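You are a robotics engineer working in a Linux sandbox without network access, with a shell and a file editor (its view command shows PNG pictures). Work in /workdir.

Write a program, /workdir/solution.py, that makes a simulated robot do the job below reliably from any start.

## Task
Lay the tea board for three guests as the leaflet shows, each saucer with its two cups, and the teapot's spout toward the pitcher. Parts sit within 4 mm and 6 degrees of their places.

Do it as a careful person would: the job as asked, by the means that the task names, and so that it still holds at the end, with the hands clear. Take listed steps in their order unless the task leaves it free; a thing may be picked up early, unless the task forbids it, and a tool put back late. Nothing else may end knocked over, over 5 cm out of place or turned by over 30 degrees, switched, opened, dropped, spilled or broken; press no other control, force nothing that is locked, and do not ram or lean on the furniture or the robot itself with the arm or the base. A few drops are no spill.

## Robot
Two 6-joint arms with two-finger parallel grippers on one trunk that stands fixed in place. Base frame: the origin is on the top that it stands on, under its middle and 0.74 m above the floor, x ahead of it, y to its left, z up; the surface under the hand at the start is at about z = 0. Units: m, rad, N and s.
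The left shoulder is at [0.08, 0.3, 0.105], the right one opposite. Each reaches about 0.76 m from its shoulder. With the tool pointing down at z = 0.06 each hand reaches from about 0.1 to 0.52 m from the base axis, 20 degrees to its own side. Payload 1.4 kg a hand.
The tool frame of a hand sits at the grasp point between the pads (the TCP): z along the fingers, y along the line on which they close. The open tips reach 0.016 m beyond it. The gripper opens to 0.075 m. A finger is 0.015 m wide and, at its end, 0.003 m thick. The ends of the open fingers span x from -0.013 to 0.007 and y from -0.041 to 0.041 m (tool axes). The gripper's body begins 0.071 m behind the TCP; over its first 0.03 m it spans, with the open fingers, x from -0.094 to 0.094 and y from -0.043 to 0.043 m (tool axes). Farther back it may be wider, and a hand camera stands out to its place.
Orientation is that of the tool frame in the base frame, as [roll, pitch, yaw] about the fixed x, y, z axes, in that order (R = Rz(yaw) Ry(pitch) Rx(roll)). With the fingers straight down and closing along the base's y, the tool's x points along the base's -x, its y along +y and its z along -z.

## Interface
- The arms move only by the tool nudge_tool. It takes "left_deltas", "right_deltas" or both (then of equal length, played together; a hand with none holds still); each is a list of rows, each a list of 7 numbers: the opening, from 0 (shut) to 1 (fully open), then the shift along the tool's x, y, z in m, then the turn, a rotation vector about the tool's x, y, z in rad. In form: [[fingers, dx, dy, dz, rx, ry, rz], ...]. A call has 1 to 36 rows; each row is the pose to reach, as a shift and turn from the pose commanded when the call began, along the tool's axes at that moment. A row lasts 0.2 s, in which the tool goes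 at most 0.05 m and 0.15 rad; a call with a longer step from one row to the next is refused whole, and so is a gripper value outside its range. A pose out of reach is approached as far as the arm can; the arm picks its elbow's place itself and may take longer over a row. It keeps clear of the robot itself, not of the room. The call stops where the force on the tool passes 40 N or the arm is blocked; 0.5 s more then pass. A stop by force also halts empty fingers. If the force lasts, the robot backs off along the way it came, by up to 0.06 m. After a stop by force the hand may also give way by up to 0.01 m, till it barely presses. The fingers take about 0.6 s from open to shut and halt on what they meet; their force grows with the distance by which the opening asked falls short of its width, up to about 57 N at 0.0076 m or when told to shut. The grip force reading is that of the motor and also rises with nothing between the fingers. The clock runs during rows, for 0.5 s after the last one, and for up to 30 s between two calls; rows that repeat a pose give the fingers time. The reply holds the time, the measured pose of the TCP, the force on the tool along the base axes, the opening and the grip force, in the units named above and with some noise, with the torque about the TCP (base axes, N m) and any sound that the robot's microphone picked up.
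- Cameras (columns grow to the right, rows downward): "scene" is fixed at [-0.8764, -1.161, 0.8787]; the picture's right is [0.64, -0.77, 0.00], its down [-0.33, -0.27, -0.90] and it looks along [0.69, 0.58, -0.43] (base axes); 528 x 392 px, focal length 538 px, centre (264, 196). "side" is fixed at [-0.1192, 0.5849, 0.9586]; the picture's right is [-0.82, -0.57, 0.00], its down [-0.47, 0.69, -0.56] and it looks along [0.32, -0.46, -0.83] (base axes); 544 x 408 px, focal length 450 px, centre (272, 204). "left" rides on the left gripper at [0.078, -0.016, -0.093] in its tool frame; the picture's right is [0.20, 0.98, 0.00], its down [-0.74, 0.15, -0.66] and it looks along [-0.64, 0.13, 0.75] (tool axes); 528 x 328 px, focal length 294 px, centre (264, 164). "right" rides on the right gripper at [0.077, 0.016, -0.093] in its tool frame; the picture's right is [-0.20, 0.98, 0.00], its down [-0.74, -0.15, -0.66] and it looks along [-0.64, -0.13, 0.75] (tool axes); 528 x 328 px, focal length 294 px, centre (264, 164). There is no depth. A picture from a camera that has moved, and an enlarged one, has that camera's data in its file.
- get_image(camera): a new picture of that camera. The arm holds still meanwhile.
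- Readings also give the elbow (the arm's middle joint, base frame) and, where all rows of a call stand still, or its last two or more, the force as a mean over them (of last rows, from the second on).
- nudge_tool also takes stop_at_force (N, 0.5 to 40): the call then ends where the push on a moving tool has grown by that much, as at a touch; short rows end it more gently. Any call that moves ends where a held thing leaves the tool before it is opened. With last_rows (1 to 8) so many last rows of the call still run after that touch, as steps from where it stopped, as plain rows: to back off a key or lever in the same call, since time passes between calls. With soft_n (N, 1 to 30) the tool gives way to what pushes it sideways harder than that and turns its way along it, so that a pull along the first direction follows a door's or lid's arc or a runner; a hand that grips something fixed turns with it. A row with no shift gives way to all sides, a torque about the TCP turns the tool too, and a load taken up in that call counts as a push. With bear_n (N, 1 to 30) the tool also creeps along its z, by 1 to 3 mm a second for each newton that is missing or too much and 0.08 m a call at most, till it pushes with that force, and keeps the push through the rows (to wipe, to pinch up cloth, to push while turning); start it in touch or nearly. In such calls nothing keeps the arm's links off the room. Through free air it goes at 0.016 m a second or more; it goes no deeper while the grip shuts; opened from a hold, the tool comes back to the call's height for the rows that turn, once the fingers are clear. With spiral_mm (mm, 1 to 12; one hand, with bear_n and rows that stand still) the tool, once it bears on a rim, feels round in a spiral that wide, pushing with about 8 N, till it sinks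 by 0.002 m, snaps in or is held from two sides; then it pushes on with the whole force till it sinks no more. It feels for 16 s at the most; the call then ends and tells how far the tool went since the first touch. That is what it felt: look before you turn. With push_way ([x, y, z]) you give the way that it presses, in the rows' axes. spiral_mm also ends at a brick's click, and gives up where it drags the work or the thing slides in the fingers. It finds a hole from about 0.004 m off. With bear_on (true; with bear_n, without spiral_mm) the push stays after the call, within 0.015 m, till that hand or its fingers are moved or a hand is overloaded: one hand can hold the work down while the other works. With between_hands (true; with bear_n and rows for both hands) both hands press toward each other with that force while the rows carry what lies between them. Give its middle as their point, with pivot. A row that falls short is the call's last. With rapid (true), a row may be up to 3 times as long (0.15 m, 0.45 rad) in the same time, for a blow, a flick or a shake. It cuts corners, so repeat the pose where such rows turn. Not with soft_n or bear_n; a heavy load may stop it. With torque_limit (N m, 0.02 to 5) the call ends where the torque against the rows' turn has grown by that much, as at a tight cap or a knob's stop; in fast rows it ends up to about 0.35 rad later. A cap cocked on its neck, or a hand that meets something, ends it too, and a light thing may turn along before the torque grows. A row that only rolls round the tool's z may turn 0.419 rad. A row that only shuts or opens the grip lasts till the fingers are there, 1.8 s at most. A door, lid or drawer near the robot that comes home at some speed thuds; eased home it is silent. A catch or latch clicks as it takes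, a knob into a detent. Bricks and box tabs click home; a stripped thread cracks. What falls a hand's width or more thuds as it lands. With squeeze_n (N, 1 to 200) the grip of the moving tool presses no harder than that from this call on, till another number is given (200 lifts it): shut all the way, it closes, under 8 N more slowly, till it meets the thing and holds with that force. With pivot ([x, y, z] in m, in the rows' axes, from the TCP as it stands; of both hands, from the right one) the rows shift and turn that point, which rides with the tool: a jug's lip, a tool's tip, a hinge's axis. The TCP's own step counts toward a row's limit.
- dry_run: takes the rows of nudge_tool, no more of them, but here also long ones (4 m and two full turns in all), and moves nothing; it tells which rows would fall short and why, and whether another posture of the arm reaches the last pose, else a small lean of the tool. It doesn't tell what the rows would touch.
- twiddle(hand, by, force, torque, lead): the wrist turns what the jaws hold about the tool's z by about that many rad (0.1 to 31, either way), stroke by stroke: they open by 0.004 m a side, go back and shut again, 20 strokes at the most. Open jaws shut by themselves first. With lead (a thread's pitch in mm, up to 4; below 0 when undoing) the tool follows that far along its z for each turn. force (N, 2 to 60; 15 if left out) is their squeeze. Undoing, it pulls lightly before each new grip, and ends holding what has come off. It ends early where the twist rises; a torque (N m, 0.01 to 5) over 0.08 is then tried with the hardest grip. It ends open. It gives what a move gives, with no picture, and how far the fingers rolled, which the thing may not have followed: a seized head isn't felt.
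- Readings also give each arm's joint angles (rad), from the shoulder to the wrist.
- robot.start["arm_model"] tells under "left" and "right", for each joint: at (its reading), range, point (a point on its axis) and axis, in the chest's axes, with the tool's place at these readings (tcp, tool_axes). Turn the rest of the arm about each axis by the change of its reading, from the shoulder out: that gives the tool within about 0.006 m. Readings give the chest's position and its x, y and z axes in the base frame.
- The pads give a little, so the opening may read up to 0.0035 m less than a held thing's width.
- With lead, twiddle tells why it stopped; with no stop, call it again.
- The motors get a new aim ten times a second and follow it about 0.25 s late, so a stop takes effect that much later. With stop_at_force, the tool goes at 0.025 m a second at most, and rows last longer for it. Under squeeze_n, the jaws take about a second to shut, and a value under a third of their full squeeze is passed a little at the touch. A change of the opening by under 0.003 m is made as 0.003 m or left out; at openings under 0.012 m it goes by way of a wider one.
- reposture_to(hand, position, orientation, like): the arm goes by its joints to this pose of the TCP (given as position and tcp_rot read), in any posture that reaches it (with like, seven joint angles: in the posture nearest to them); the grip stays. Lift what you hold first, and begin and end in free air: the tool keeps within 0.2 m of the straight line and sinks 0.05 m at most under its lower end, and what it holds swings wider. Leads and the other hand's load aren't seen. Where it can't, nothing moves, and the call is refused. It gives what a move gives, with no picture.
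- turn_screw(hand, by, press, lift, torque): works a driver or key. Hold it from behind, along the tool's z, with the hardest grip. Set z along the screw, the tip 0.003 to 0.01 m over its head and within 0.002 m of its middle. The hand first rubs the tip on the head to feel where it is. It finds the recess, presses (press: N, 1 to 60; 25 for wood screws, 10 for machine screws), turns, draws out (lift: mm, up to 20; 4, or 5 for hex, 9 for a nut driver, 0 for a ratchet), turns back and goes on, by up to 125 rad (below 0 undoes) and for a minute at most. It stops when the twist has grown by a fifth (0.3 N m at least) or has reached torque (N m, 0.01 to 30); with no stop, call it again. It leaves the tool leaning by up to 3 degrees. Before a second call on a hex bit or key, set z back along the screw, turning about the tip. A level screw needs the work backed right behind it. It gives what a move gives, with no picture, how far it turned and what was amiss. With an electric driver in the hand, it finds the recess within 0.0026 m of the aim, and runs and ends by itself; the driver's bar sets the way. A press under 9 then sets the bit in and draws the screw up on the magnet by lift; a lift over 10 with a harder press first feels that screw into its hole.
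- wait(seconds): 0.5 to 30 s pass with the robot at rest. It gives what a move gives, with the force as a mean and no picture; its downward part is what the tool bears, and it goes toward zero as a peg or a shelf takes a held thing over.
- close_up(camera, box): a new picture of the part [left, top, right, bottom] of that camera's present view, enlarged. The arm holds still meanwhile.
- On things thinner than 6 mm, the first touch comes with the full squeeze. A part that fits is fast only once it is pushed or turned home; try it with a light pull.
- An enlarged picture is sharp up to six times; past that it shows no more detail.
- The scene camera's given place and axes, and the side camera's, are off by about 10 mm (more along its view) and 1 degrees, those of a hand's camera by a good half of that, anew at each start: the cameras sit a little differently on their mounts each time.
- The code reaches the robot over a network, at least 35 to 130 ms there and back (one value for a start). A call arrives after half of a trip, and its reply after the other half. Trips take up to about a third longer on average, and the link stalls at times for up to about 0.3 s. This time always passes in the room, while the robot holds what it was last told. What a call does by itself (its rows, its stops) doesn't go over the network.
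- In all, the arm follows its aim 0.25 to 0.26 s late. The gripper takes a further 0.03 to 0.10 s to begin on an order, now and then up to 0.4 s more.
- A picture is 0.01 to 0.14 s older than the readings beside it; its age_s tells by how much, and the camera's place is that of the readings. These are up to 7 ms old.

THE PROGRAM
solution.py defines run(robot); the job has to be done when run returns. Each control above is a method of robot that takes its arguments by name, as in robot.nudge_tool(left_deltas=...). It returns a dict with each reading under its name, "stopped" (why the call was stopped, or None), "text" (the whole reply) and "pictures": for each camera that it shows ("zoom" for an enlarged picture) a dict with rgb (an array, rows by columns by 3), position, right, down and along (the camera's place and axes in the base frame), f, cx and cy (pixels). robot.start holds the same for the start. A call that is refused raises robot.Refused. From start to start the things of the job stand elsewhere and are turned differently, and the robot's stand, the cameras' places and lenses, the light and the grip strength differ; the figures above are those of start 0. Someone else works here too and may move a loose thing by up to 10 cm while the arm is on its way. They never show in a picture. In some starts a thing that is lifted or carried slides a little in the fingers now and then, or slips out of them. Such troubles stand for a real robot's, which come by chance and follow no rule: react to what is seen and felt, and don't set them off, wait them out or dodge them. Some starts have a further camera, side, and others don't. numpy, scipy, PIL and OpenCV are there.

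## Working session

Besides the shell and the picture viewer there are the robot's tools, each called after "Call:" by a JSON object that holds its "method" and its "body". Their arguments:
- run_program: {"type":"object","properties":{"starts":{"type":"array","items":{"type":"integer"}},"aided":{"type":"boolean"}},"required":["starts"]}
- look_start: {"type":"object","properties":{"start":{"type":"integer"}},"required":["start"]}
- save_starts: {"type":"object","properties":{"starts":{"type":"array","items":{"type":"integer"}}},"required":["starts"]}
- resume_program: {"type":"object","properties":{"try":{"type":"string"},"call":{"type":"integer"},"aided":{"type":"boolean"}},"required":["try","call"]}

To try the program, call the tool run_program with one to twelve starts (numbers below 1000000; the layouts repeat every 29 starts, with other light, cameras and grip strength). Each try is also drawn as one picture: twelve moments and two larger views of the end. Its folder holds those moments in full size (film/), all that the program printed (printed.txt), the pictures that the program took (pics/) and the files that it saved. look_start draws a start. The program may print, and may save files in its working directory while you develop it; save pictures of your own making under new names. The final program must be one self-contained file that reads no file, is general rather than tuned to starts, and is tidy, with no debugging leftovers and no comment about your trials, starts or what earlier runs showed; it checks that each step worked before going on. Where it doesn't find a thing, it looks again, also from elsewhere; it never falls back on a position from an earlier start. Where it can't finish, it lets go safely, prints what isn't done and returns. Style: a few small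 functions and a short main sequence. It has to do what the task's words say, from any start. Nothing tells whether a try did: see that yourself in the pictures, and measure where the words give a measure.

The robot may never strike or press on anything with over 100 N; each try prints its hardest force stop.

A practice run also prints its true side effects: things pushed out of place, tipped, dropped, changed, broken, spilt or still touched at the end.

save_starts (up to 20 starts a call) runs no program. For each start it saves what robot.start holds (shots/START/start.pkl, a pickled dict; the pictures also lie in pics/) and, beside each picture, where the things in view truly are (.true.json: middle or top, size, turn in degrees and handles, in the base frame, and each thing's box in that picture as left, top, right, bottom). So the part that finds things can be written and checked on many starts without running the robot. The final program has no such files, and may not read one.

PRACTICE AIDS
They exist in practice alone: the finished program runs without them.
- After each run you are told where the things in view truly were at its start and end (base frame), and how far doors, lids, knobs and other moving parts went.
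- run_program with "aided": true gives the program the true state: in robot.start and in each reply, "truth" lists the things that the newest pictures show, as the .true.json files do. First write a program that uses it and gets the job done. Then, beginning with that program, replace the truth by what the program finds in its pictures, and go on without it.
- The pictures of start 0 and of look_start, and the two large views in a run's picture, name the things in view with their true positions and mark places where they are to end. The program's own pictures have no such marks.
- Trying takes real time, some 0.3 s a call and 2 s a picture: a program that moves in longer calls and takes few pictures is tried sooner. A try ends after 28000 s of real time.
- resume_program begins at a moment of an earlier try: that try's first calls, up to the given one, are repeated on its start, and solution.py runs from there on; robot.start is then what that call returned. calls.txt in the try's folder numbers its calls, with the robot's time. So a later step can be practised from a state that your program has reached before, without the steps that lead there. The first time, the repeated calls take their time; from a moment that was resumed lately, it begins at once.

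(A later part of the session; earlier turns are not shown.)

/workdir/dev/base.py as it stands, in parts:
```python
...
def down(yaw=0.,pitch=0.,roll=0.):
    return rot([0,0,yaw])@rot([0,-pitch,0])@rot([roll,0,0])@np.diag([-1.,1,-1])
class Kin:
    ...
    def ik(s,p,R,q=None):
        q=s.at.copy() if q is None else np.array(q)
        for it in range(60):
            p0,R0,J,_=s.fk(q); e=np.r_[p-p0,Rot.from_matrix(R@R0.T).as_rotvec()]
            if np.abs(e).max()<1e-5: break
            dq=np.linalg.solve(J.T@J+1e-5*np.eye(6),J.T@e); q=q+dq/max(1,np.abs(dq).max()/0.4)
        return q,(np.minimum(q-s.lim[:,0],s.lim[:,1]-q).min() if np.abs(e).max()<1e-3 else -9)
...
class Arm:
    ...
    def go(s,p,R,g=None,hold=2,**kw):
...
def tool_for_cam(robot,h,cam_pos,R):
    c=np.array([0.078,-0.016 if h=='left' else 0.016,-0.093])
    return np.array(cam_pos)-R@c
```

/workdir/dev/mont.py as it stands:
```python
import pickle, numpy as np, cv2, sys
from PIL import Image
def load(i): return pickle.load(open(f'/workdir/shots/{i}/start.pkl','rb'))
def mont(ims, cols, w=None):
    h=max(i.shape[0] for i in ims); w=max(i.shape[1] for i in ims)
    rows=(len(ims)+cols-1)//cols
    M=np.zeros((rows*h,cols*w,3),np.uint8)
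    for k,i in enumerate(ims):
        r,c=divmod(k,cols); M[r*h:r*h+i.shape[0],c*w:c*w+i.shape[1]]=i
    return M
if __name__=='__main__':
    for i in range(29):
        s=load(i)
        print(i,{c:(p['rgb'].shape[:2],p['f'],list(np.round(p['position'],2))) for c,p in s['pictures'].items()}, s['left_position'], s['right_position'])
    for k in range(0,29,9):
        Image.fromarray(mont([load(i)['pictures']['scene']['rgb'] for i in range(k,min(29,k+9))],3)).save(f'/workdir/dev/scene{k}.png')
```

View /workdir/dev/a.png

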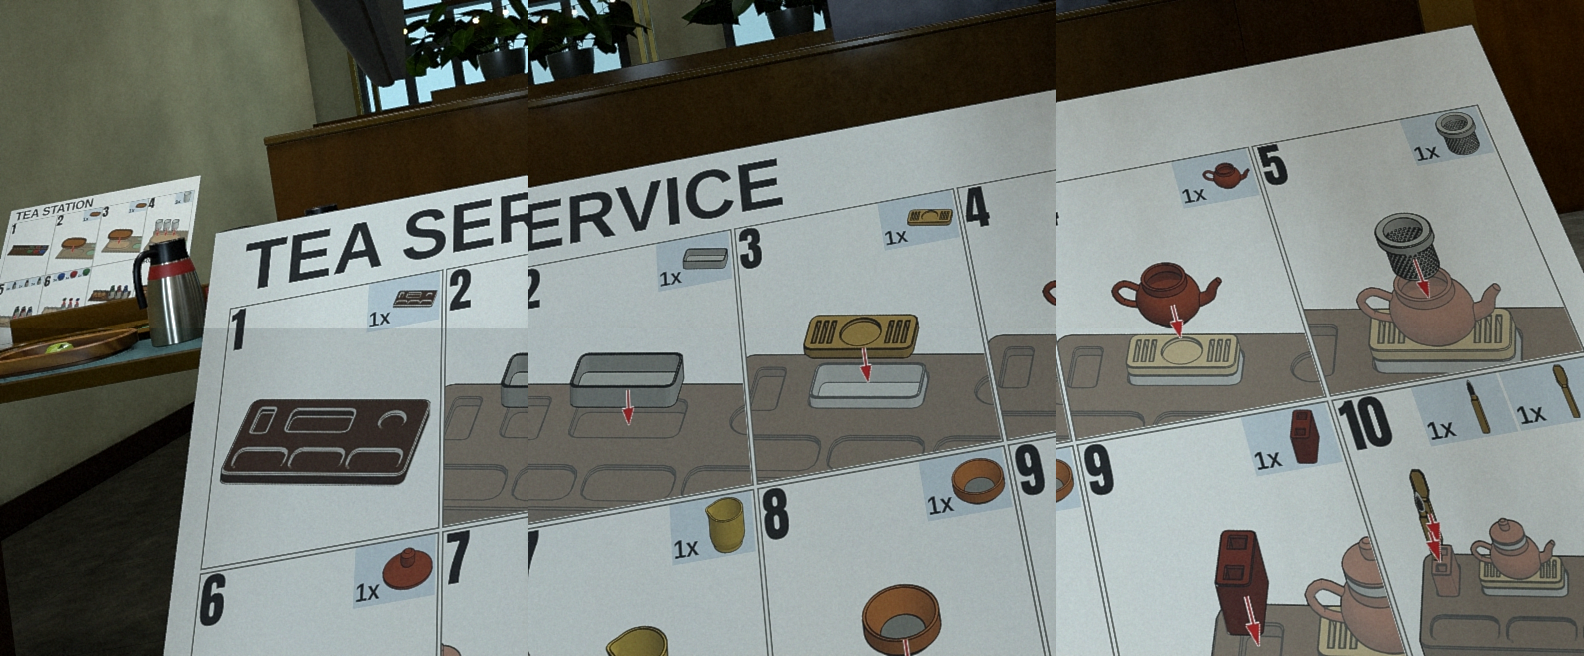

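View /workdir/dev/b.png

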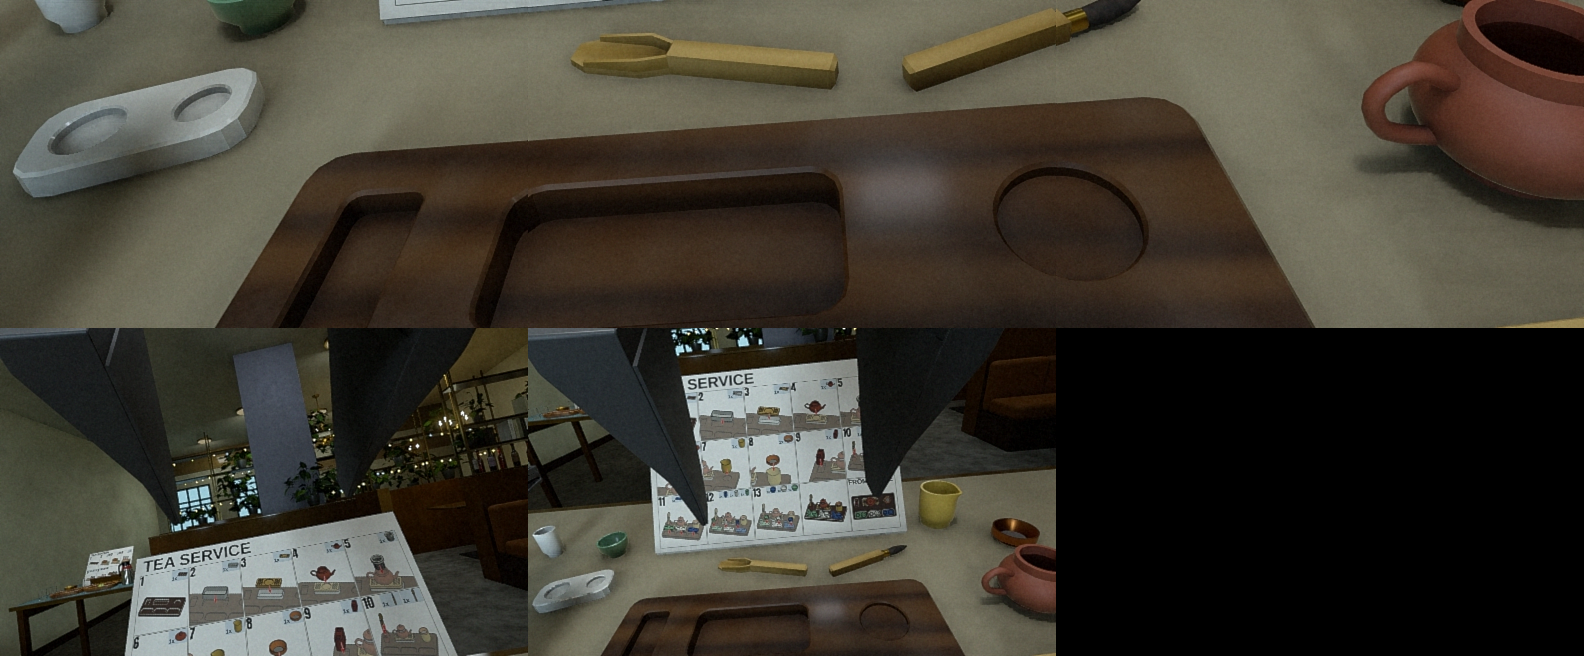

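```bash
cd /workdir; cp dev/base.py solution.py; cat >> solution.py <<'E'
def proj(pic,P):
    d=np.array(P)-pic['position']; z=d@pic['along']
    return np.array([pic['cx']+pic['f']*(d@pic['right'])/z, pic['cy']+pic['f']*(d@pic['down'])/z])
def run(robot):
    A=Arm(robot,'right')
    R=down(0.05,0.62); A.go(tool_for_cam(robot,'right',[0.31,-0.04,0.25],R),R)
    r=robot.get_image(camera='right')
    for j in range(2):
      for i in range(3):
        robot.close_up(camera='right',box=[100+i*110,0+j*70,100+i*110+120,75+j*70])
E
```

```text
(no output)
```

Call:
{"method": "run_program", "body": {"starts": [0,1,2,3], "aided": true}}

```text
start 0: the program ran to its end; ended at 3 s after 8 calls; force stops 0; side effects: none; picture: runs/006_start0/film.png
truly, at the start (base frame, m): drip pan middle [0.109, -0.139, 0.015], turned -58.0 degrees; bamboo grate middle [0.347, -0.286, 0.009], turned -87.0 degrees; clay teapot middle [0.453, -0.303, 0.031], turned -87.0 degrees; teapot infuser middle [0.221, -0.316, 0.024], turned -46.0 degrees; clay lid middle [0.455, -0.476, 0.016], turned 39.0 degrees; sharing pitcher middle [0.631, -0.267, 0.033], turned 41.0 degrees; copper strainer middle [0.569, -0.358, 0.01], turned -78.0 degrees; tool block middle [0.226, -0.484, 0.025], turned -129.0 degrees; bamboo scoop middle [0.541, 0.027, 0.006], turned -14.0 degrees; pot brush middle [0.541, -0.134, 0.006], turned -160.0 degrees; green oblong saucer middle [0.193, 0.207, 0.008], turned -120.0 degrees; green tasting cup middle [0.611, 0.285, 0.015], turned 112.0 degrees; green aroma cup middle [0.387, 0.404, 0.025], turned -120.0 degrees; white oblong saucer middle [0.518, 0.293, 0.008], turned 106.0 degrees; white tasting cup middle [0.369, 0.326, 0.015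], turned 76.0 degrees; white aroma cup middle [0.624, 0.404, 0.025], turned 13.0 degrees
truly, at the end (base frame, m): drip pan middle [0.109, -0.139, 0.015], turned -58.0 degrees; bamboo grate middle [0.347, -0.286, 0.009], turned -87.0 degrees; clay teapot middle [0.453, -0.303, 0.031], turned -87.0 degrees; teapot infuser middle [0.221, -0.316, 0.024], turned -46.0 degrees; clay lid middle [0.455, -0.476, 0.016], turned 39.0 degrees; sharing pitcher middle [0.631, -0.267, 0.033], turned 41.0 degrees; copper strainer middle [0.569, -0.358, 0.01], turned -78.0 degrees; tool block middle [0.226, -0.484, 0.025], turned -129.0 degrees; bamboo scoop middle [0.541, 0.027, 0.006], turned -14.0 degrees; pot brush middle [0.541, -0.134, 0.006], turned -160.0 degrees; green oblong saucer middle [0.193, 0.207, 0.008], turned -120.0 degrees; green tasting cup middle [0.611, 0.285, 0.015], turned 112.0 degrees; green aroma cup middle [0.387, 0.404, 0.025], turned -120.0 degrees; white oblong saucer middle [0.518, 0.293, 0.008], turned 106.0 degrees; white tasting cup middle [0.369, 0.326, 0.015], turned 76.0 degrees; white aroma cup middle [0.624, 0.404, 0.025], turned 13.0 degrees
right t 2.4 err [-2.6 -0.9 -1.1] [-0.03  0.29  0.42] None

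start 1: the program ran to its end; ended at 4 s after 8 calls; force stops 0; side effects: none; picture: runs/006_start1/film.png
truly, at the start (base frame, m): drip pan middle [0.219, -0.392, 0.015], turned 138.0 degrees; bamboo grate middle [0.353, -0.359, 0.009], turned -86.0 degrees; clay teapot middle [0.458, -0.374, 0.031], turned -83.0 degrees; teapot infuser middle [0.333, -0.596, 0.024], turned -152.0 degrees; clay lid middle [0.518, -0.562, 0.016], turned -24.0 degrees; sharing pitcher middle [0.341, -0.498, 0.033], turned -101.0 degrees; copper strainer middle [0.598, -0.469, 0.01], turned -58.0 degrees; tool block middle [0.249, -0.499, 0.025], turned 107.0 degrees; bamboo scoop middle [0.521, -0.011, 0.006], turned 4.0 degrees; pot brush middle [0.517, -0.195, 0.006], turned -178.0 degrees; green oblong saucer middle [0.195, -0.047, 0.008], turned -10.0 degrees; green tasting cup middle [0.199, 0.12, 0.015], turned 102.0 degrees; green aroma cup middle [0.494, 0.291, 0.025], turned -70.0 degrees; white oblong saucer middle [0.105, 0.109, 0.008], turned 60.0 degrees; white tasting cup middle [0.377, 0.189, 0.015], turned 27.0 degrees; white aroma cup middle [0.674, 0.226, 0.025], turned -50.0 degrees
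truly, at the end (base frame, m): drip pan middle [0.219, -0.392, 0.015], turned 138.0 degrees; bamboo grate middle [0.353, -0.359, 0.009], turned -86.0 degrees; clay teapot middle [0.458, -0.374, 0.031], turned -83.0 degrees; teapot infuser middle [0.333, -0.596, 0.024], turned -152.0 degrees; clay lid middle [0.518, -0.562, 0.016], turned -24.0 degrees; sharing pitcher middle [0.341, -0.498, 0.033], turned -101.0 degrees; copper strainer middle [0.598, -0.469, 0.01], turned -58.0 degrees; tool block middle [0.249, -0.499, 0.025], turned 107.0 degrees; bamboo scoop middle [0.521, -0.011, 0.006], turned 4.0 degrees; pot brush middle [0.517, -0.195, 0.006], turned -178.0 degrees; green oblong saucer middle [0.195, -0.047, 0.008], turned -10.0 degrees; green tasting cup middle [0.199, 0.12, 0.015], turned 102.0 degrees; green aroma cup middle [0.494, 0.291, 0.025], turned -70.0 degrees; white oblong saucer middle [0.105, 0.109, 0.008], turned 60.0 degrees; white tasting cup middle [0.377, 0.189, 0.015], turned 27.0 degrees; white aroma cup middle [0.674, 0.226, 0.025], turned -50.0 degrees
right t 4.2 err [-1.6  0.3  1.2] [-0.19  0.39  0.55] None

start 2: the program ran to its end; ended at 3 s after 8 calls; force stops 0; side effects: none; picture: runs/006_start2/film.png
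truly, at the start (base frame, m): drip pan middle [0.144, -0.135, 0.015], turned -8.0 degrees; bamboo grate middle [0.369, -0.164, 0.009], turned -94.0 degrees; clay teapot middle [0.463, -0.182, 0.031], turned -82.0 degrees; teapot infuser middle [0.669, -0.2, 0.024], turned -128.0 degrees; clay lid middle [0.23, -0.399, 0.016], turned -66.0 degrees; sharing pitcher middle [0.553, -0.124, 0.033], turned -79.0 degrees; copper strainer middle [0.411, -0.334, 0.01], turned -142.0 degrees; tool block middle [0.268, -0.226, 0.025], turned -41.0 degrees; bamboo scoop middle [0.542, 0.17, 0.006], turned -2.0 degrees; pot brush middle [0.542, 0.017, 0.006], turned 170.0 degrees; green oblong saucer middle [0.176, 0.178, 0.008], turned 112.0 degrees; green tasting cup middle [0.457, 0.386, 0.015], turned -27.0 degrees; green aroma cup middle [0.38, 0.399, 0.025], turned 38.0 degrees; white oblong saucer middle [0.117, 0.425, 0.008], turned 7.0 degrees; white tasting cup middle [0.322, 0.487, 0.015], turned 143.0 degrees; white aroma cup middle [0.279, 0.392, 0.025], turned -84.0 degrees
truly, at the end (base frame, m): drip pan middle [0.144, -0.135, 0.015], turned -8.0 degrees; bamboo grate middle [0.369, -0.164, 0.009], turned -94.0 degrees; clay teapot middle [0.463, -0.182, 0.031], turned -82.0 degrees; teapot infuser middle [0.669, -0.2, 0.024], turned -128.0 degrees; clay lid middle [0.23, -0.399, 0.016], turned -66.0 degrees; sharing pitcher middle [0.553, -0.124, 0.033], turned -79.0 degrees; copper strainer middle [0.411, -0.334, 0.01], turned -142.0 degrees; tool block middle [0.268, -0.226, 0.025], turned -41.0 degrees; bamboo scoop middle [0.542, 0.17, 0.006], turned -2.0 degrees; pot brush middle [0.542, 0.017, 0.006], turned 170.0 degrees; green oblong saucer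 middle [0.176, 0.178, 0.008], turned 112.0 degrees; green tasting cup middle [0.457, 0.386, 0.015], turned -27.0 degrees; green aroma cup middle [0.38, 0.399, 0.025], turned 38.0 degrees; white oblong saucer middle [0.117, 0.425, 0.008], turned 7.0 degrees; white tasting cup middle [0.322, 0.487, 0.015], turned 143.0 degrees; white aroma cup middle [0.279, 0.392, 0.025], turned -84.0 degrees
right t 2.4 err [-0.9 -1.3 -3.8] [-0.44  0.61  0.32] None

start 3: the program ran to its end; ended at 3 s after 8 calls; force stops 0; side effects: none; picture: runs/006_start3/film.png
truly, at the start (base frame, m): drip pan middle [0.108, 0.137, 0.015], turned -9.0 degrees; bamboo grate middle [0.531, -0.181, 0.009], turned 136.0 degrees; clay teapot middle [0.383, 0.012, 0.031], turned 5.0 degrees; teapot infuser middle [0.369, -0.2, 0.024], turned -72.0 degrees; clay lid middle [0.247, -0.064, 0.016], turned -76.0 degrees; sharing pitcher middle [0.54, 0.051, 0.033], turned 165.0 degrees; copper strainer middle [0.574, -0.06, 0.01], turned -67.0 degrees; tool block middle [0.164, 0.258, 0.025], turned 92.0 degrees; bamboo scoop middle [0.51, 0.421, 0.006], turned -5.0 degrees; pot brush middle [0.505, 0.223, 0.006], turned 180.0 degrees; green oblong saucer middle [0.341, 0.596, 0.008], turned 95.0 degrees; green tasting cup middle [0.472, 0.792, 0.015], turned -3.0 degrees; green aroma cup middle [0.201, 0.502, 0.025], turned -98.0 degrees; white oblong saucer middle [0.443, 0.546, 0.008], turned 77.0 degrees; white tasting cup middle [0.164, 0.405, 0.015], turned 90.0 degrees; white aroma cup middle [0.507, 0.635, 0.025], turned -106.0 degrees
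truly, at the end (base frame, m): drip pan middle [0.108, 0.137, 0.015], turned -9.0 degrees; bamboo grate middle [0.531, -0.181, 0.009], turned 136.0 degrees; clay teapot middle [0.383, 0.012, 0.031], turned 5.0 degrees; teapot infuser middle [0.369, -0.2, 0.024], turned -72.0 degrees; clay lid middle [0.247, -0.064, 0.016], turned -76.0 degrees; sharing pitcher middle [0.54, 0.051, 0.033], turned 165.0 degrees; copper strainer middle [0.574, -0.06, 0.01], turned -67.0 degrees; tool block middle [0.164, 0.258, 0.025], turned 92.0 degrees; bamboo scoop middle [0.51, 0.421, 0.006], turned -5.0 degrees; pot brush middle [0.505, 0.223, 0.006], turned 180.0 degrees; green oblong saucer middle [0.341, 0.596, 0.008], turned 95.0 degrees; green tasting cup middle [0.472, 0.792, 0.015], turned -3.0 degrees; green aroma cup middle [0.201, 0.502, 0.025], turned -98.0 degrees; white oblong saucer middle [0.443, 0.546, 0.008], turned 77.0 degrees; white tasting cup middle [0.164, 0.405, 0.015], turned 90.0 degrees; white aroma cup middle [0.507, 0.635, 0.025], turned -106.0 degrees
right t 2.4 err [-1.9  0.4 -1.2] [-0.09  0.34  0.38] None
```

```bash
cd /workdir; ls runs; python3 -c "
import sys,glob; sys.path.insert(0,'dev')
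from mont import *
L=lambda n: np.array(Image.open(n).convert('RGB'))[::-1,::-1]
for k,d in enumerate(sorted(glob.glob('runs/*'))[-4:]):
  z=sorted(glob.glob(d+'/pics/*zoom.png'))
  Image.fromarray(mont([L(n) for n in z[:6][::-1]],3)).save(f'dev/a{k}.png')
"
```

```text
003_start4
004_start0
005_start0
006_start0
006_start1
006_start2
006_start3
```

View /workdir/dev/a0.png

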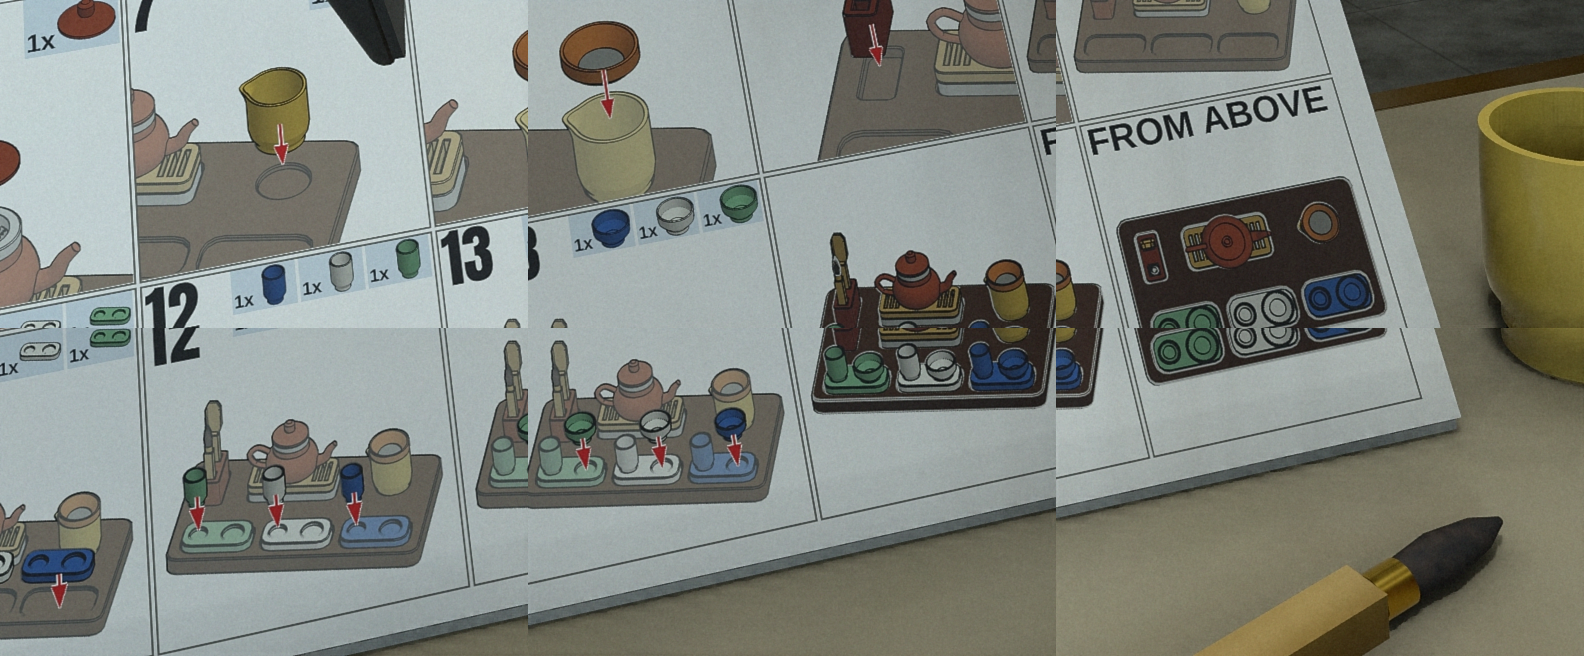

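```bash
cd /workdir; python3 -c "
import sys,glob; sys.path.insert(0,'dev')
from mont import *
L=lambda n: np.array(Image.open(n).convert('RGB'))[::-1,::-1]
ims=[]
for k in range(4):
  ims.append(cv2.resize(L(f'runs/006_start{k}/pics/002_right.png')[130:],None,fx=1.5,fy=1.5,interpolation=cv2.INTER_CUBIC))
Image.fromarray(mont(ims,2)).save(f'dev/a.png')
ims=[]
for i in range(29):
  s=load(i); p=s['pictures']['side']; 
  # top view
  X,Y=np.meshgrid(np.arange(0.85,-0.1,-0.004),np.arange(0.9,-0.9,-0.004),indexing='ij')
  d=np.stack([X,Y,0*X+0.01],-1)-p['position']; z=d@p['along']
  ims.append(cv2.remap(p['rgb'],(p['cx']+p['f']*(d@p['right'])/z).astype('f4'),(p['cy']+p['f']*(d@p['down'])/z).astype('f4'),cv2.INTER_LINEAR))
Image.fromarray(mont(ims[:16],4)).save('dev/b.png')
Image.fromarray(mont(ims[16:],4)).save('dev/c.png')
"
```

```text
(no output)
```

View /workdir/dev/a.png

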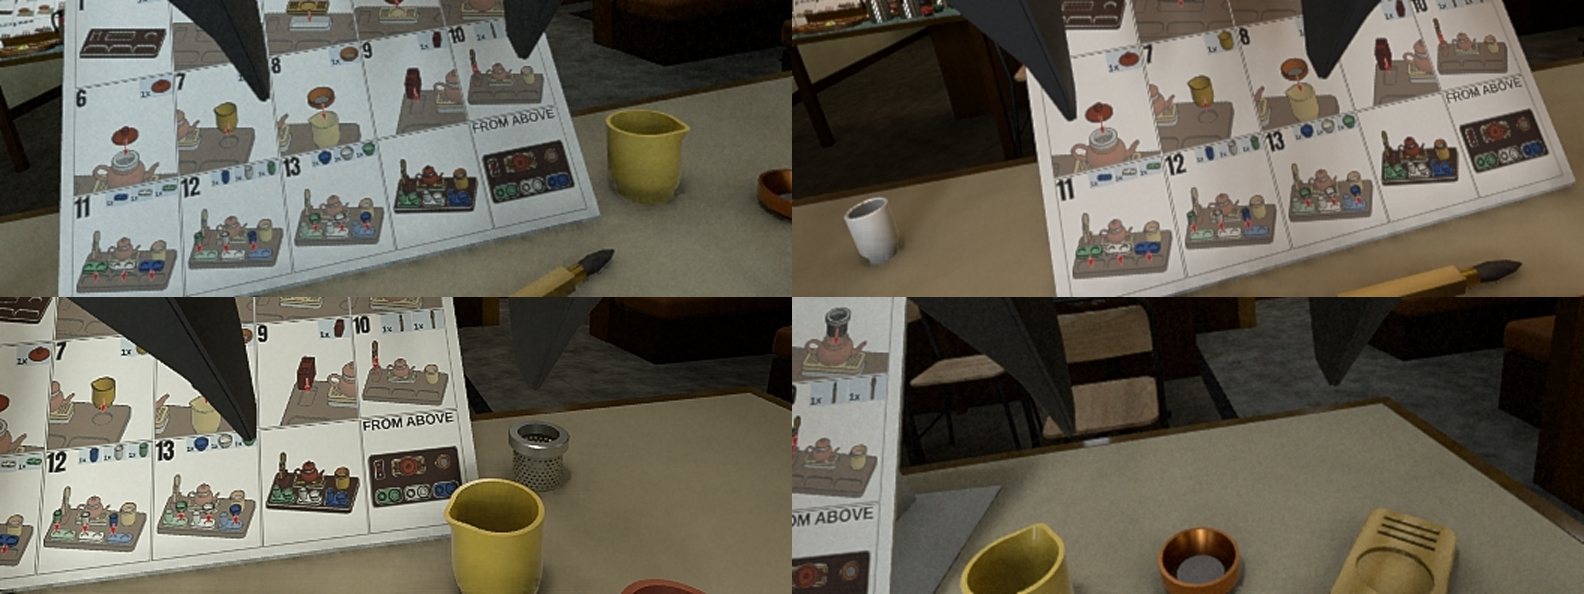

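View /workdir/dev/b.png

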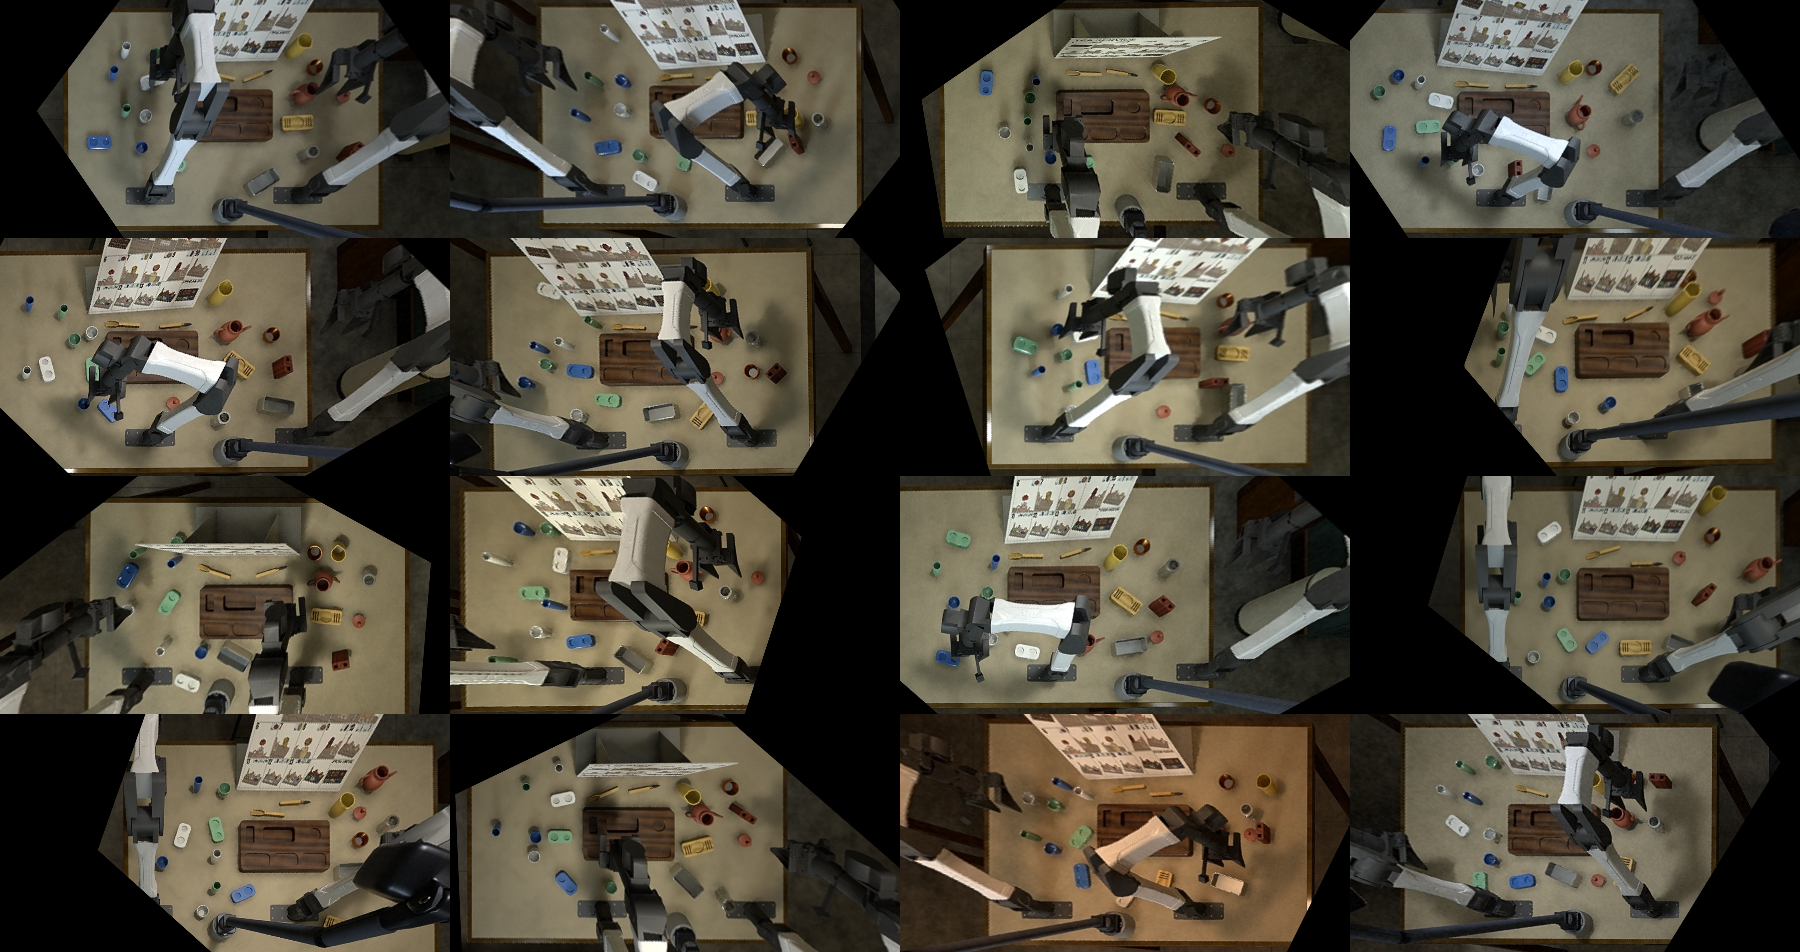

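View /workdir/dev/c.png

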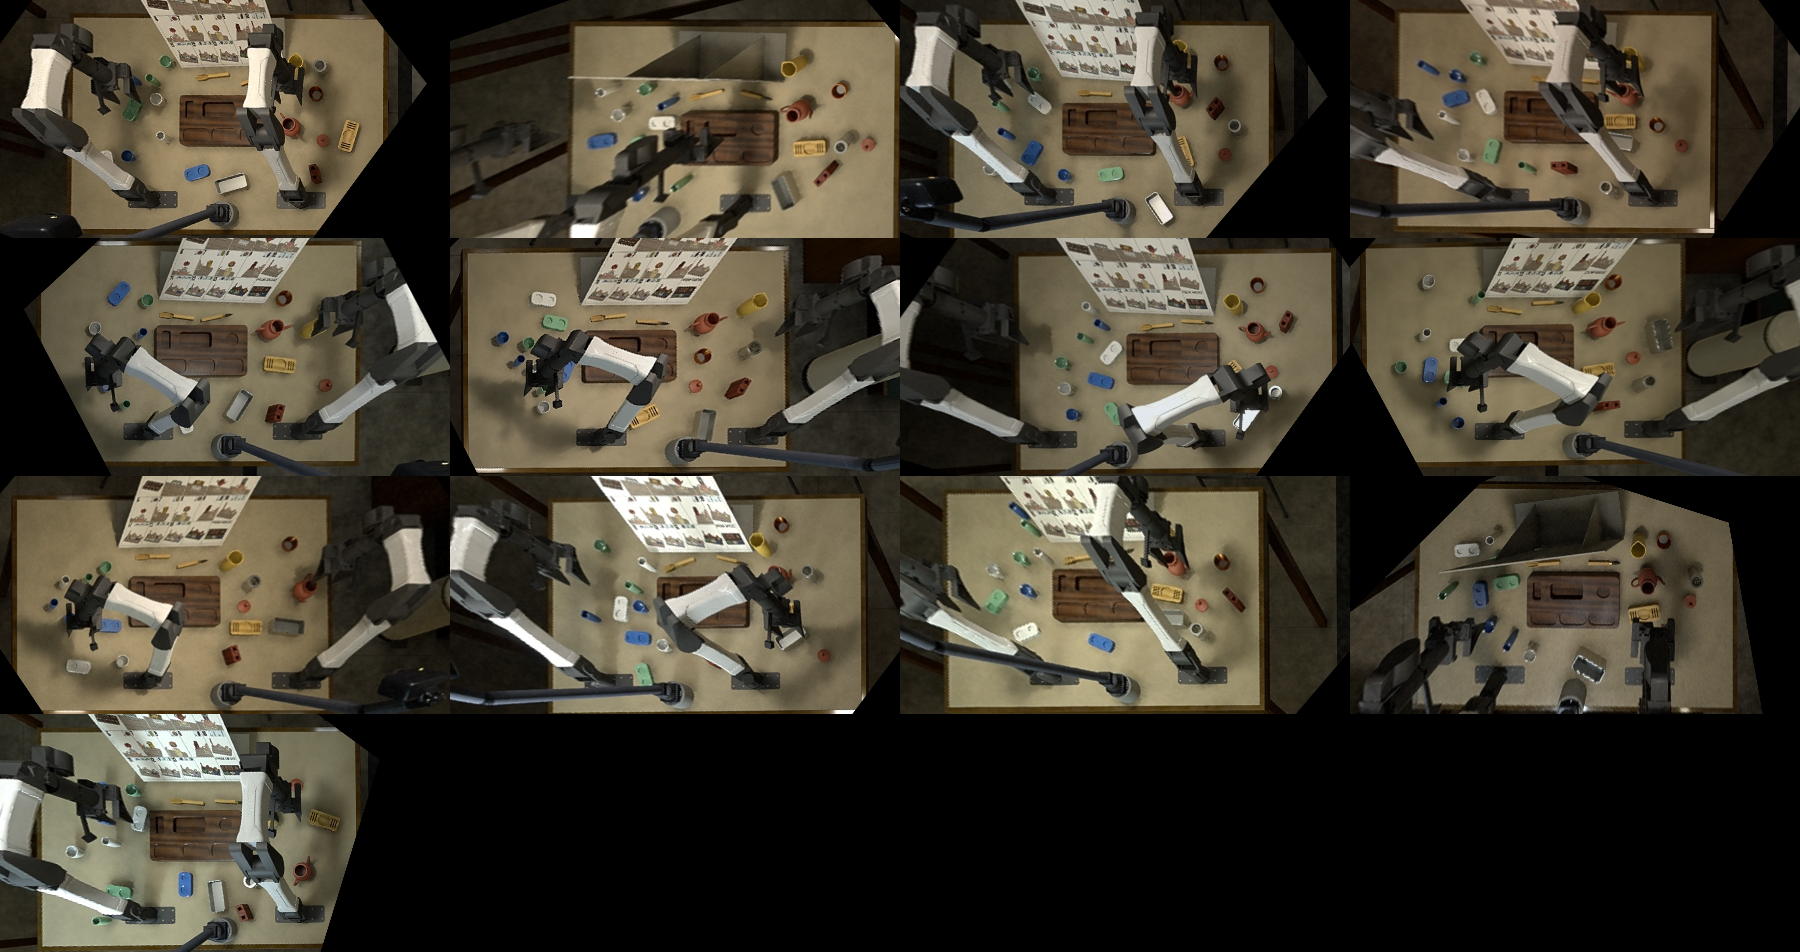

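View /workdir/runs/006_start3/film.png

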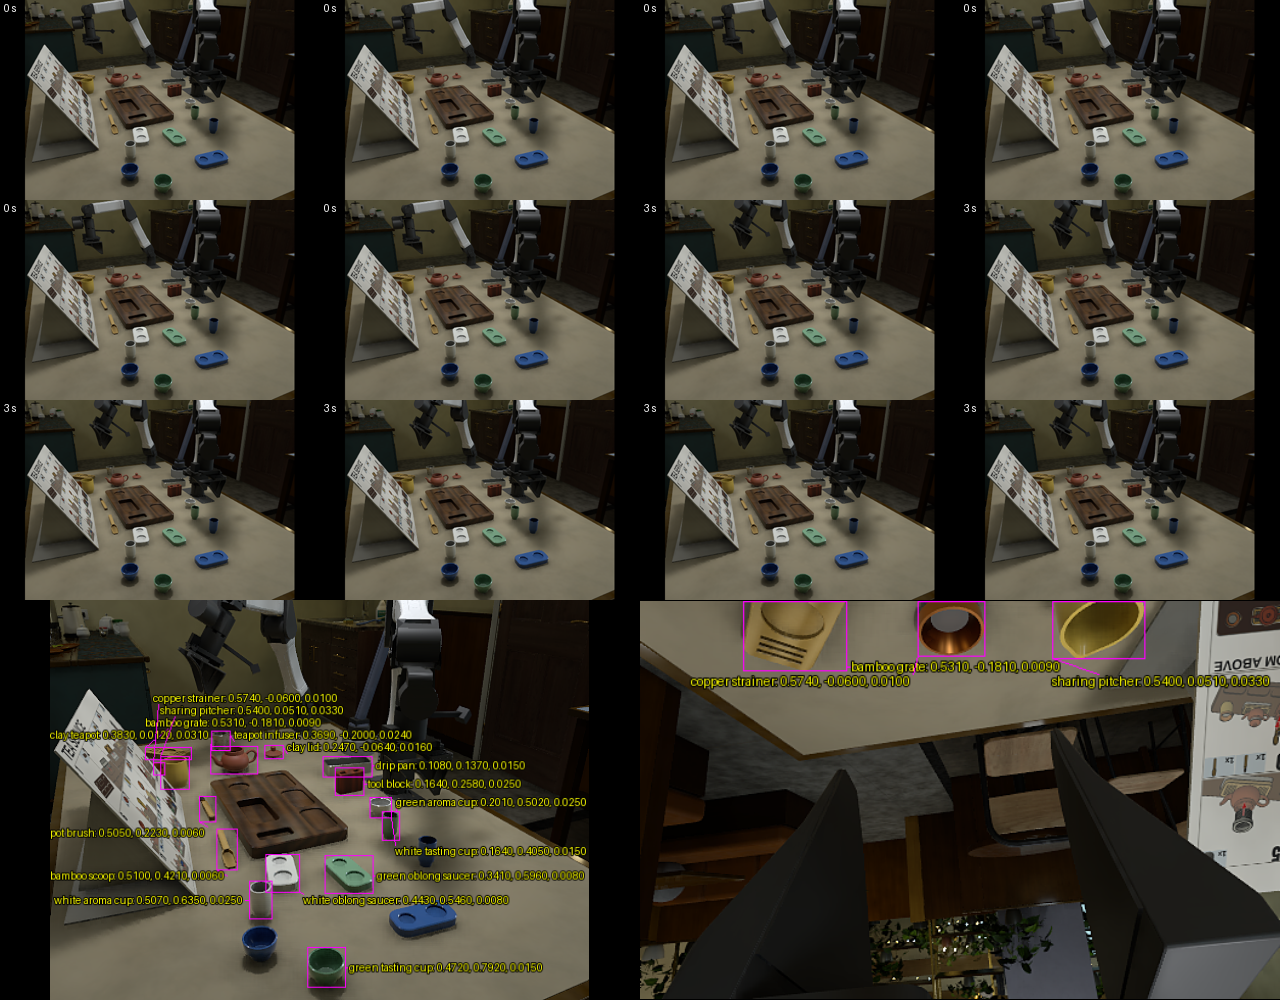

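```bash
cd /workdir
cp dev/base.py solution.py; cat >> solution.py <<'E'
import pickle
def proj(pic,P):
    d=np.array(P)-pic['position']; z=d@pic['along']
    return np.array([pic['cx']+pic['f']*(d@pic['right'])/z, pic['cy']+pic['f']*(d@pic['down'])/z])
def camR(h):
    s=1 if h=='left' else -1
    a=np.array([-0.64,0.13*s,0.75]); a/=np.linalg.norm(a); r=np.array([0.2*s,0.98,0]); r-=a*(r@a); r/=np.linalg.norm(r)
    return np.array([r,np.cross(a,r),a]).T
def view(A,P,elev,dist,daz=0):
    base=np.array([0.06,0.3 if A.h=='left' else -0.3]); az=np.arctan2(*(P[:2]-base)[::-1])+daz
    for e in np.radians(np.arange(elev,10,-4)):
        d=np.array([np.cos(az)*np.cos(e),np.sin(az)*np.cos(e),-np.sin(e)])
        R=down(az,np.radians(68)-e); p=tool_for_cam(None,A.h,P-d*dist,R)
        q,m=A.K.ik(p,R)
        if m>0.05 and p[2]>0.085: return p,R
def run(robot):
    log=[]
    def shot(r,tag):
        log.append((tag,{k:v for k,v in r.items() if k!='text'})); return r
    arms={h:Arm(robot,h) for h in('left','right')}
    for c in ('scene','side'):
        pic=robot.start['pictures'][c]
        for h in arms:
            u=proj(pic,arms[h].p+[0,0,0.08]); s=pic['f']*0.2/np.linalg.norm(arms[h].p-pic['position'])
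            b=[max(0,u[0]-s),max(0,u[1]-s*.75),min(528,u[0]+s),min(392,u[1]+s*.75)]
            shot(robot.close_up(camera=c,box=[int(x) for x in b]),'grip')
    for t in robot.start['truth']:
        if 'white' in t['name'] and 'cup' in t['name']: continue
        P=np.array(t['centre']); h='left' if P[1]>0 else 'right'; A=arms[h]
        for elev,dist in((72,0.2),(32,0.26)):
            v=view(A,P,elev,dist)
            if v is None: continue
            A.go(*v)
            r=shot(robot.get_image(camera=h),t['name']+' full')
            b=[x for x in r['truth'] if x['name']==t['name']]
            if not b or 'box' not in b[0]: continue
            b=b[0]['box']; m=8
            shot(robot.close_up(camera=h,box=[max(0,b[0]-m),max(0,b[1]-m),min(528,b[2]+m),min(328,b[3]+m)]),t['name'])
    pickle.dump(log,open('log.pkl','wb'))
E
```

```text
(no output)
```

Call:
{"method": "run_program", "body": {"starts": [2], "aided": true}}

```text
start 2: the program ran to its end; ended at 62 s after 56 calls; force stops 0; side effects: none; picture: runs/007_start2/film.png
truly, at the start (base frame, m): drip pan middle [0.144, -0.135, 0.015], turned -8.0 degrees; bamboo grate middle [0.369, -0.164, 0.009], turned -94.0 degrees; clay teapot middle [0.463, -0.182, 0.031], turned -82.0 degrees; teapot infuser middle [0.669, -0.2, 0.024], turned -128.0 degrees; clay lid middle [0.23, -0.399, 0.016], turned -66.0 degrees; sharing pitcher middle [0.553, -0.124, 0.033], turned -79.0 degrees; copper strainer middle [0.411, -0.334, 0.01], turned -142.0 degrees; tool block middle [0.268, -0.226, 0.025], turned -41.0 degrees; bamboo scoop middle [0.542, 0.17, 0.006], turned -2.0 degrees; pot brush middle [0.542, 0.017, 0.006], turned 170.0 degrees; green oblong saucer middle [0.176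, 0.178, 0.008], turned 112.0 degrees; green tasting cup middle [0.457, 0.386, 0.015], turned -27.0 degrees; green aroma cup middle [0.38, 0.399, 0.025], turned 38.0 degrees; white oblong saucer middle [0.117, 0.425, 0.008], turned 7.0 degrees; white tasting cup middle [0.322, 0.487, 0.015], turned 143.0 degrees; white aroma cup middle [0.279, 0.392, 0.025], turned -84.0 degrees
truly, at the end (base frame, m): drip pan middle [0.144, -0.135, 0.015], turned -8.0 degrees; bamboo grate middle [0.369, -0.164, 0.009], turned -94.0 degrees; clay teapot middle [0.463, -0.182, 0.031], turned -82.0 degrees; teapot infuser middle [0.669, -0.2, 0.024], turned -128.0 degrees; clay lid middle [0.23, -0.399, 0.016], turned -66.0 degrees; sharing pitcher middle [0.553, -0.124, 0.033], turned -79.0 degrees; copper strainer middle [0.411, -0.334, 0.01], turned -142.0 degrees; tool block middle [0.268, -0.226, 0.025], turned -41.0 degrees; bamboo scoop middle [0.542, 0.17, 0.006], turned -2.0 degrees; pot brush middle [0.542, 0.017, 0.006], turned 170.0 degrees; green oblong saucer middle [0.176, 0.178, 0.008], turned 112.0 degrees; green tasting cup middle [0.457, 0.386, 0.015], turned -27.0 degrees; green aroma cup middle [0.38, 0.399, 0.025], turned 38.0 degrees; white oblong saucer middle [0.117, 0.425, 0.008], turned 7.0 degrees; white tasting cup middle [0.322, 0.487, 0.015], turned 143.0 degrees; white aroma cup middle [0.279, 0.392, 0.025], turned -84.0 degrees
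right t 3.3 err [ 1.4 -0.5 -3.3] [-0.12  0.16 -0.54] None
right t 5.3 err [14.   4.7  8.8] [-4.38  5.59 -0.29] None
right t 8.4 err [  7.4   4.2 -21. ] [-3.6   4.68  0.4 ] None
right t 10.6 err [ 7.4  5.7 -7.6] [-4.5   6.29 -0.11] None
right t 12.8 err [  5.3  10.8 -32.1] [-4.02  5.59  0.31] None
right t 14.7 err [  7.6   4.9 -20.4] [-4.63  6.09 -0.2 ] None
right t 17.2 err [-15.    9.3  -9.8] [-3.91  3.83  1.3 ] None
right t 18.8 err [-21.2  10.1 -16. ] [-4.4   6.75  1.39] None
right t 22.1 err [-12.8   4.6  36.8] [-4.14  5.01  1.56] None
right t 24.4 err [-14.6   4.3  38.3] [-4.    5.53  2.11] None
right t 29.4 err [-25.4   5.3 -10.8] [-3.81  5.18  1.63] None
right t 31.1 err [-16.8   9.2  -5.8] [-4.32  5.42  1.09] None
right t 33.1 err [-5.5 11.8  7.8] [-4.12  1.31  2.56] None
right t 35.2 err [-13.3  12.1  15.1] [-4.21  3.49  2.44] None
right t 37.6 err [-19.    8.1  10.1] [-4.14  2.79  2.7 ] None
right t 39.9 err [-15.9   6.   21.4] [-4.26  3.57  2.12] None
left t 41.9 err [-4.  -1.4  1.4] [-0.08  0.45  0.22] None
left t 43.7 err [-3.4 -0.2 -1.3] [0.12 0.16 0.22] None
left t 45.9 err [ 2.5 -0.4  2.2] [-0.25 -0.06 -0.18] None
left t 47.4 err [-0.2 -1.1 -0.4] [-0.01  0.03 -0.11] None
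left t 50.0 err [0.6 0.2 2.8] [-0.05 -0.1  -0.06] None
left t 53.1 err [-1.7 -0.   1.9] [ 0.23 -0.08 -0.03] None
left t 55.0 err [-1.2 -0.4 -0.4] [0.18 0.41 0.15] None
left t 57.4 err [ 0.5 -0.7  0.3] [-0.19 -0.47 -0.18] None
left t 59.6 err [-0.   2.6  0.2] [0.19 0.26 0.28] None
left t 62.3 err [ 1.5 -0.4  0.4] [ 0.02 -0.49  0.12] None
```

```bash
cd /workdir; ls runs/007*; python3 -c "
import sys,glob; sys.path.insert(0,'dev')
from mont import *
log=pickle.load(open(glob.glob('runs/007*/log.pkl')[0],'rb'))
g=[r['pictures']['zoom']['rgb'] for t,r in log if t=='grip']
Image.fromarray((255*(mont(g,2)/255)**0.6).astype('u1')).save('dev/a.png')
z=[(t,r['pictures']['zoom']['rgb'][::-1,::-1]) for t,r in log if t!='grip' and 'zoom' in r['pictures']]
print([(t,i.shape) for t,i in z])
Image.fromarray(mont([i for t,i in z[:12]],3)).save('dev/b.png')
Image.fromarray(mont([i for t,i in z[12:]],3)).save('dev/c.png')
"
```

```text
calls.txt
film
film.png
log.pkl
pics
printed.txt
solution.py
[]Traceback (most recent call last):
  File "<string>", line 9, in <module>
    Image.fromarray(mont([i for t,i in z[:12]],3)).save('dev/b.png')
                    ~~~~^^^^^^^^^^^^^^^^^^^^^^^^^
  File "/workdir/dev/mont.py", line 5, in mont
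    h=max(i.shape[0] for i in ims); w=max(i.shape[1] for i in ims)
ValueError: max() iterable argument is empty
```

```bash
cd /workdir; cat runs/007*/calls.txt | head -12;  python3 -c "
import sys,glob; sys.path.insert(0,'dev')
from mont import *
log=pickle.load(open(glob.glob('runs/007*/log.pkl')[0],'rb'))
print(len(log))
for t,r in log[3:6]: print(t,[k for k in r], [ (x['name'],[k for k in x if k not in ('name','centre','size','yaw','tilt','foot_top_z')]) for x in r['truth']][:4]); print(r['truth'][0])
"; ls runs/007*/pics | head -20
```

```text
1 0.1 s close_up
2 0.2 s close_up
3 0.3 s close_up
4 0.5 s close_up
5 3.3 s nudge_tool
6 3.4 s get_image
7 5.3 s nudge_tool
8 5.4 s get_image
9 8.4 s nudge_tool
10 8.5 s get_image
11 10.6 s nudge_tool
12 10.7 s get_image
30
grip ['stopped', '4.32 times; it has an f, cx and cy of its own', 'truth', 'pictures'] [('drip pan', []), ('bamboo grate', []), ('clay teapot', []), ('teapot infuser', [])]
{'name': 'drip pan', 'centre': [0.144, -0.135, 0.015], 'size': [0.124, 0.058, 0.03], 'yaw': -8.0, 'tilt': 0, 'foot_top_z': [0.0, 0.03]}
drip pan full ['stopped', 'taken', 'truth', 'pictures'] [('drip pan', []), ('bamboo grate', []), ('clay teapot', []), ('teapot infuser', [])]
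{'name': 'drip pan', 'centre': [0.144, -0.135, 0.015], 'size': [0.124, 0.058, 0.03], 'yaw': -8.0, 'tilt': 0, 'foot_top_z': [0.0, 0.03]}
drip pan full ['stopped', 'taken', 'truth', 'pictures'] [('drip pan', []), ('bamboo grate', []), ('clay teapot', []), ('teapot infuser', [])]
{'name': 'drip pan', 'centre': [0.144, -0.135, 0.015], 'size': [0.124, 0.058, 0.03], 'yaw': -8.0, 'tilt': 0, 'foot_top_z': [0.0, 0.03]}
000_left.json
000_left.png
000_right.json
000_right.png
000_scene.json
000_scene.png
000_side.json
000_side.png
001_zoom.json
001_zoom.png
002_zoom.json
002_zoom.png
003_zoom.json
003_zoom.png
004_zoom.json
004_zoom.png
006_right.json
006_right.png
009_right.json
009_right.png
```

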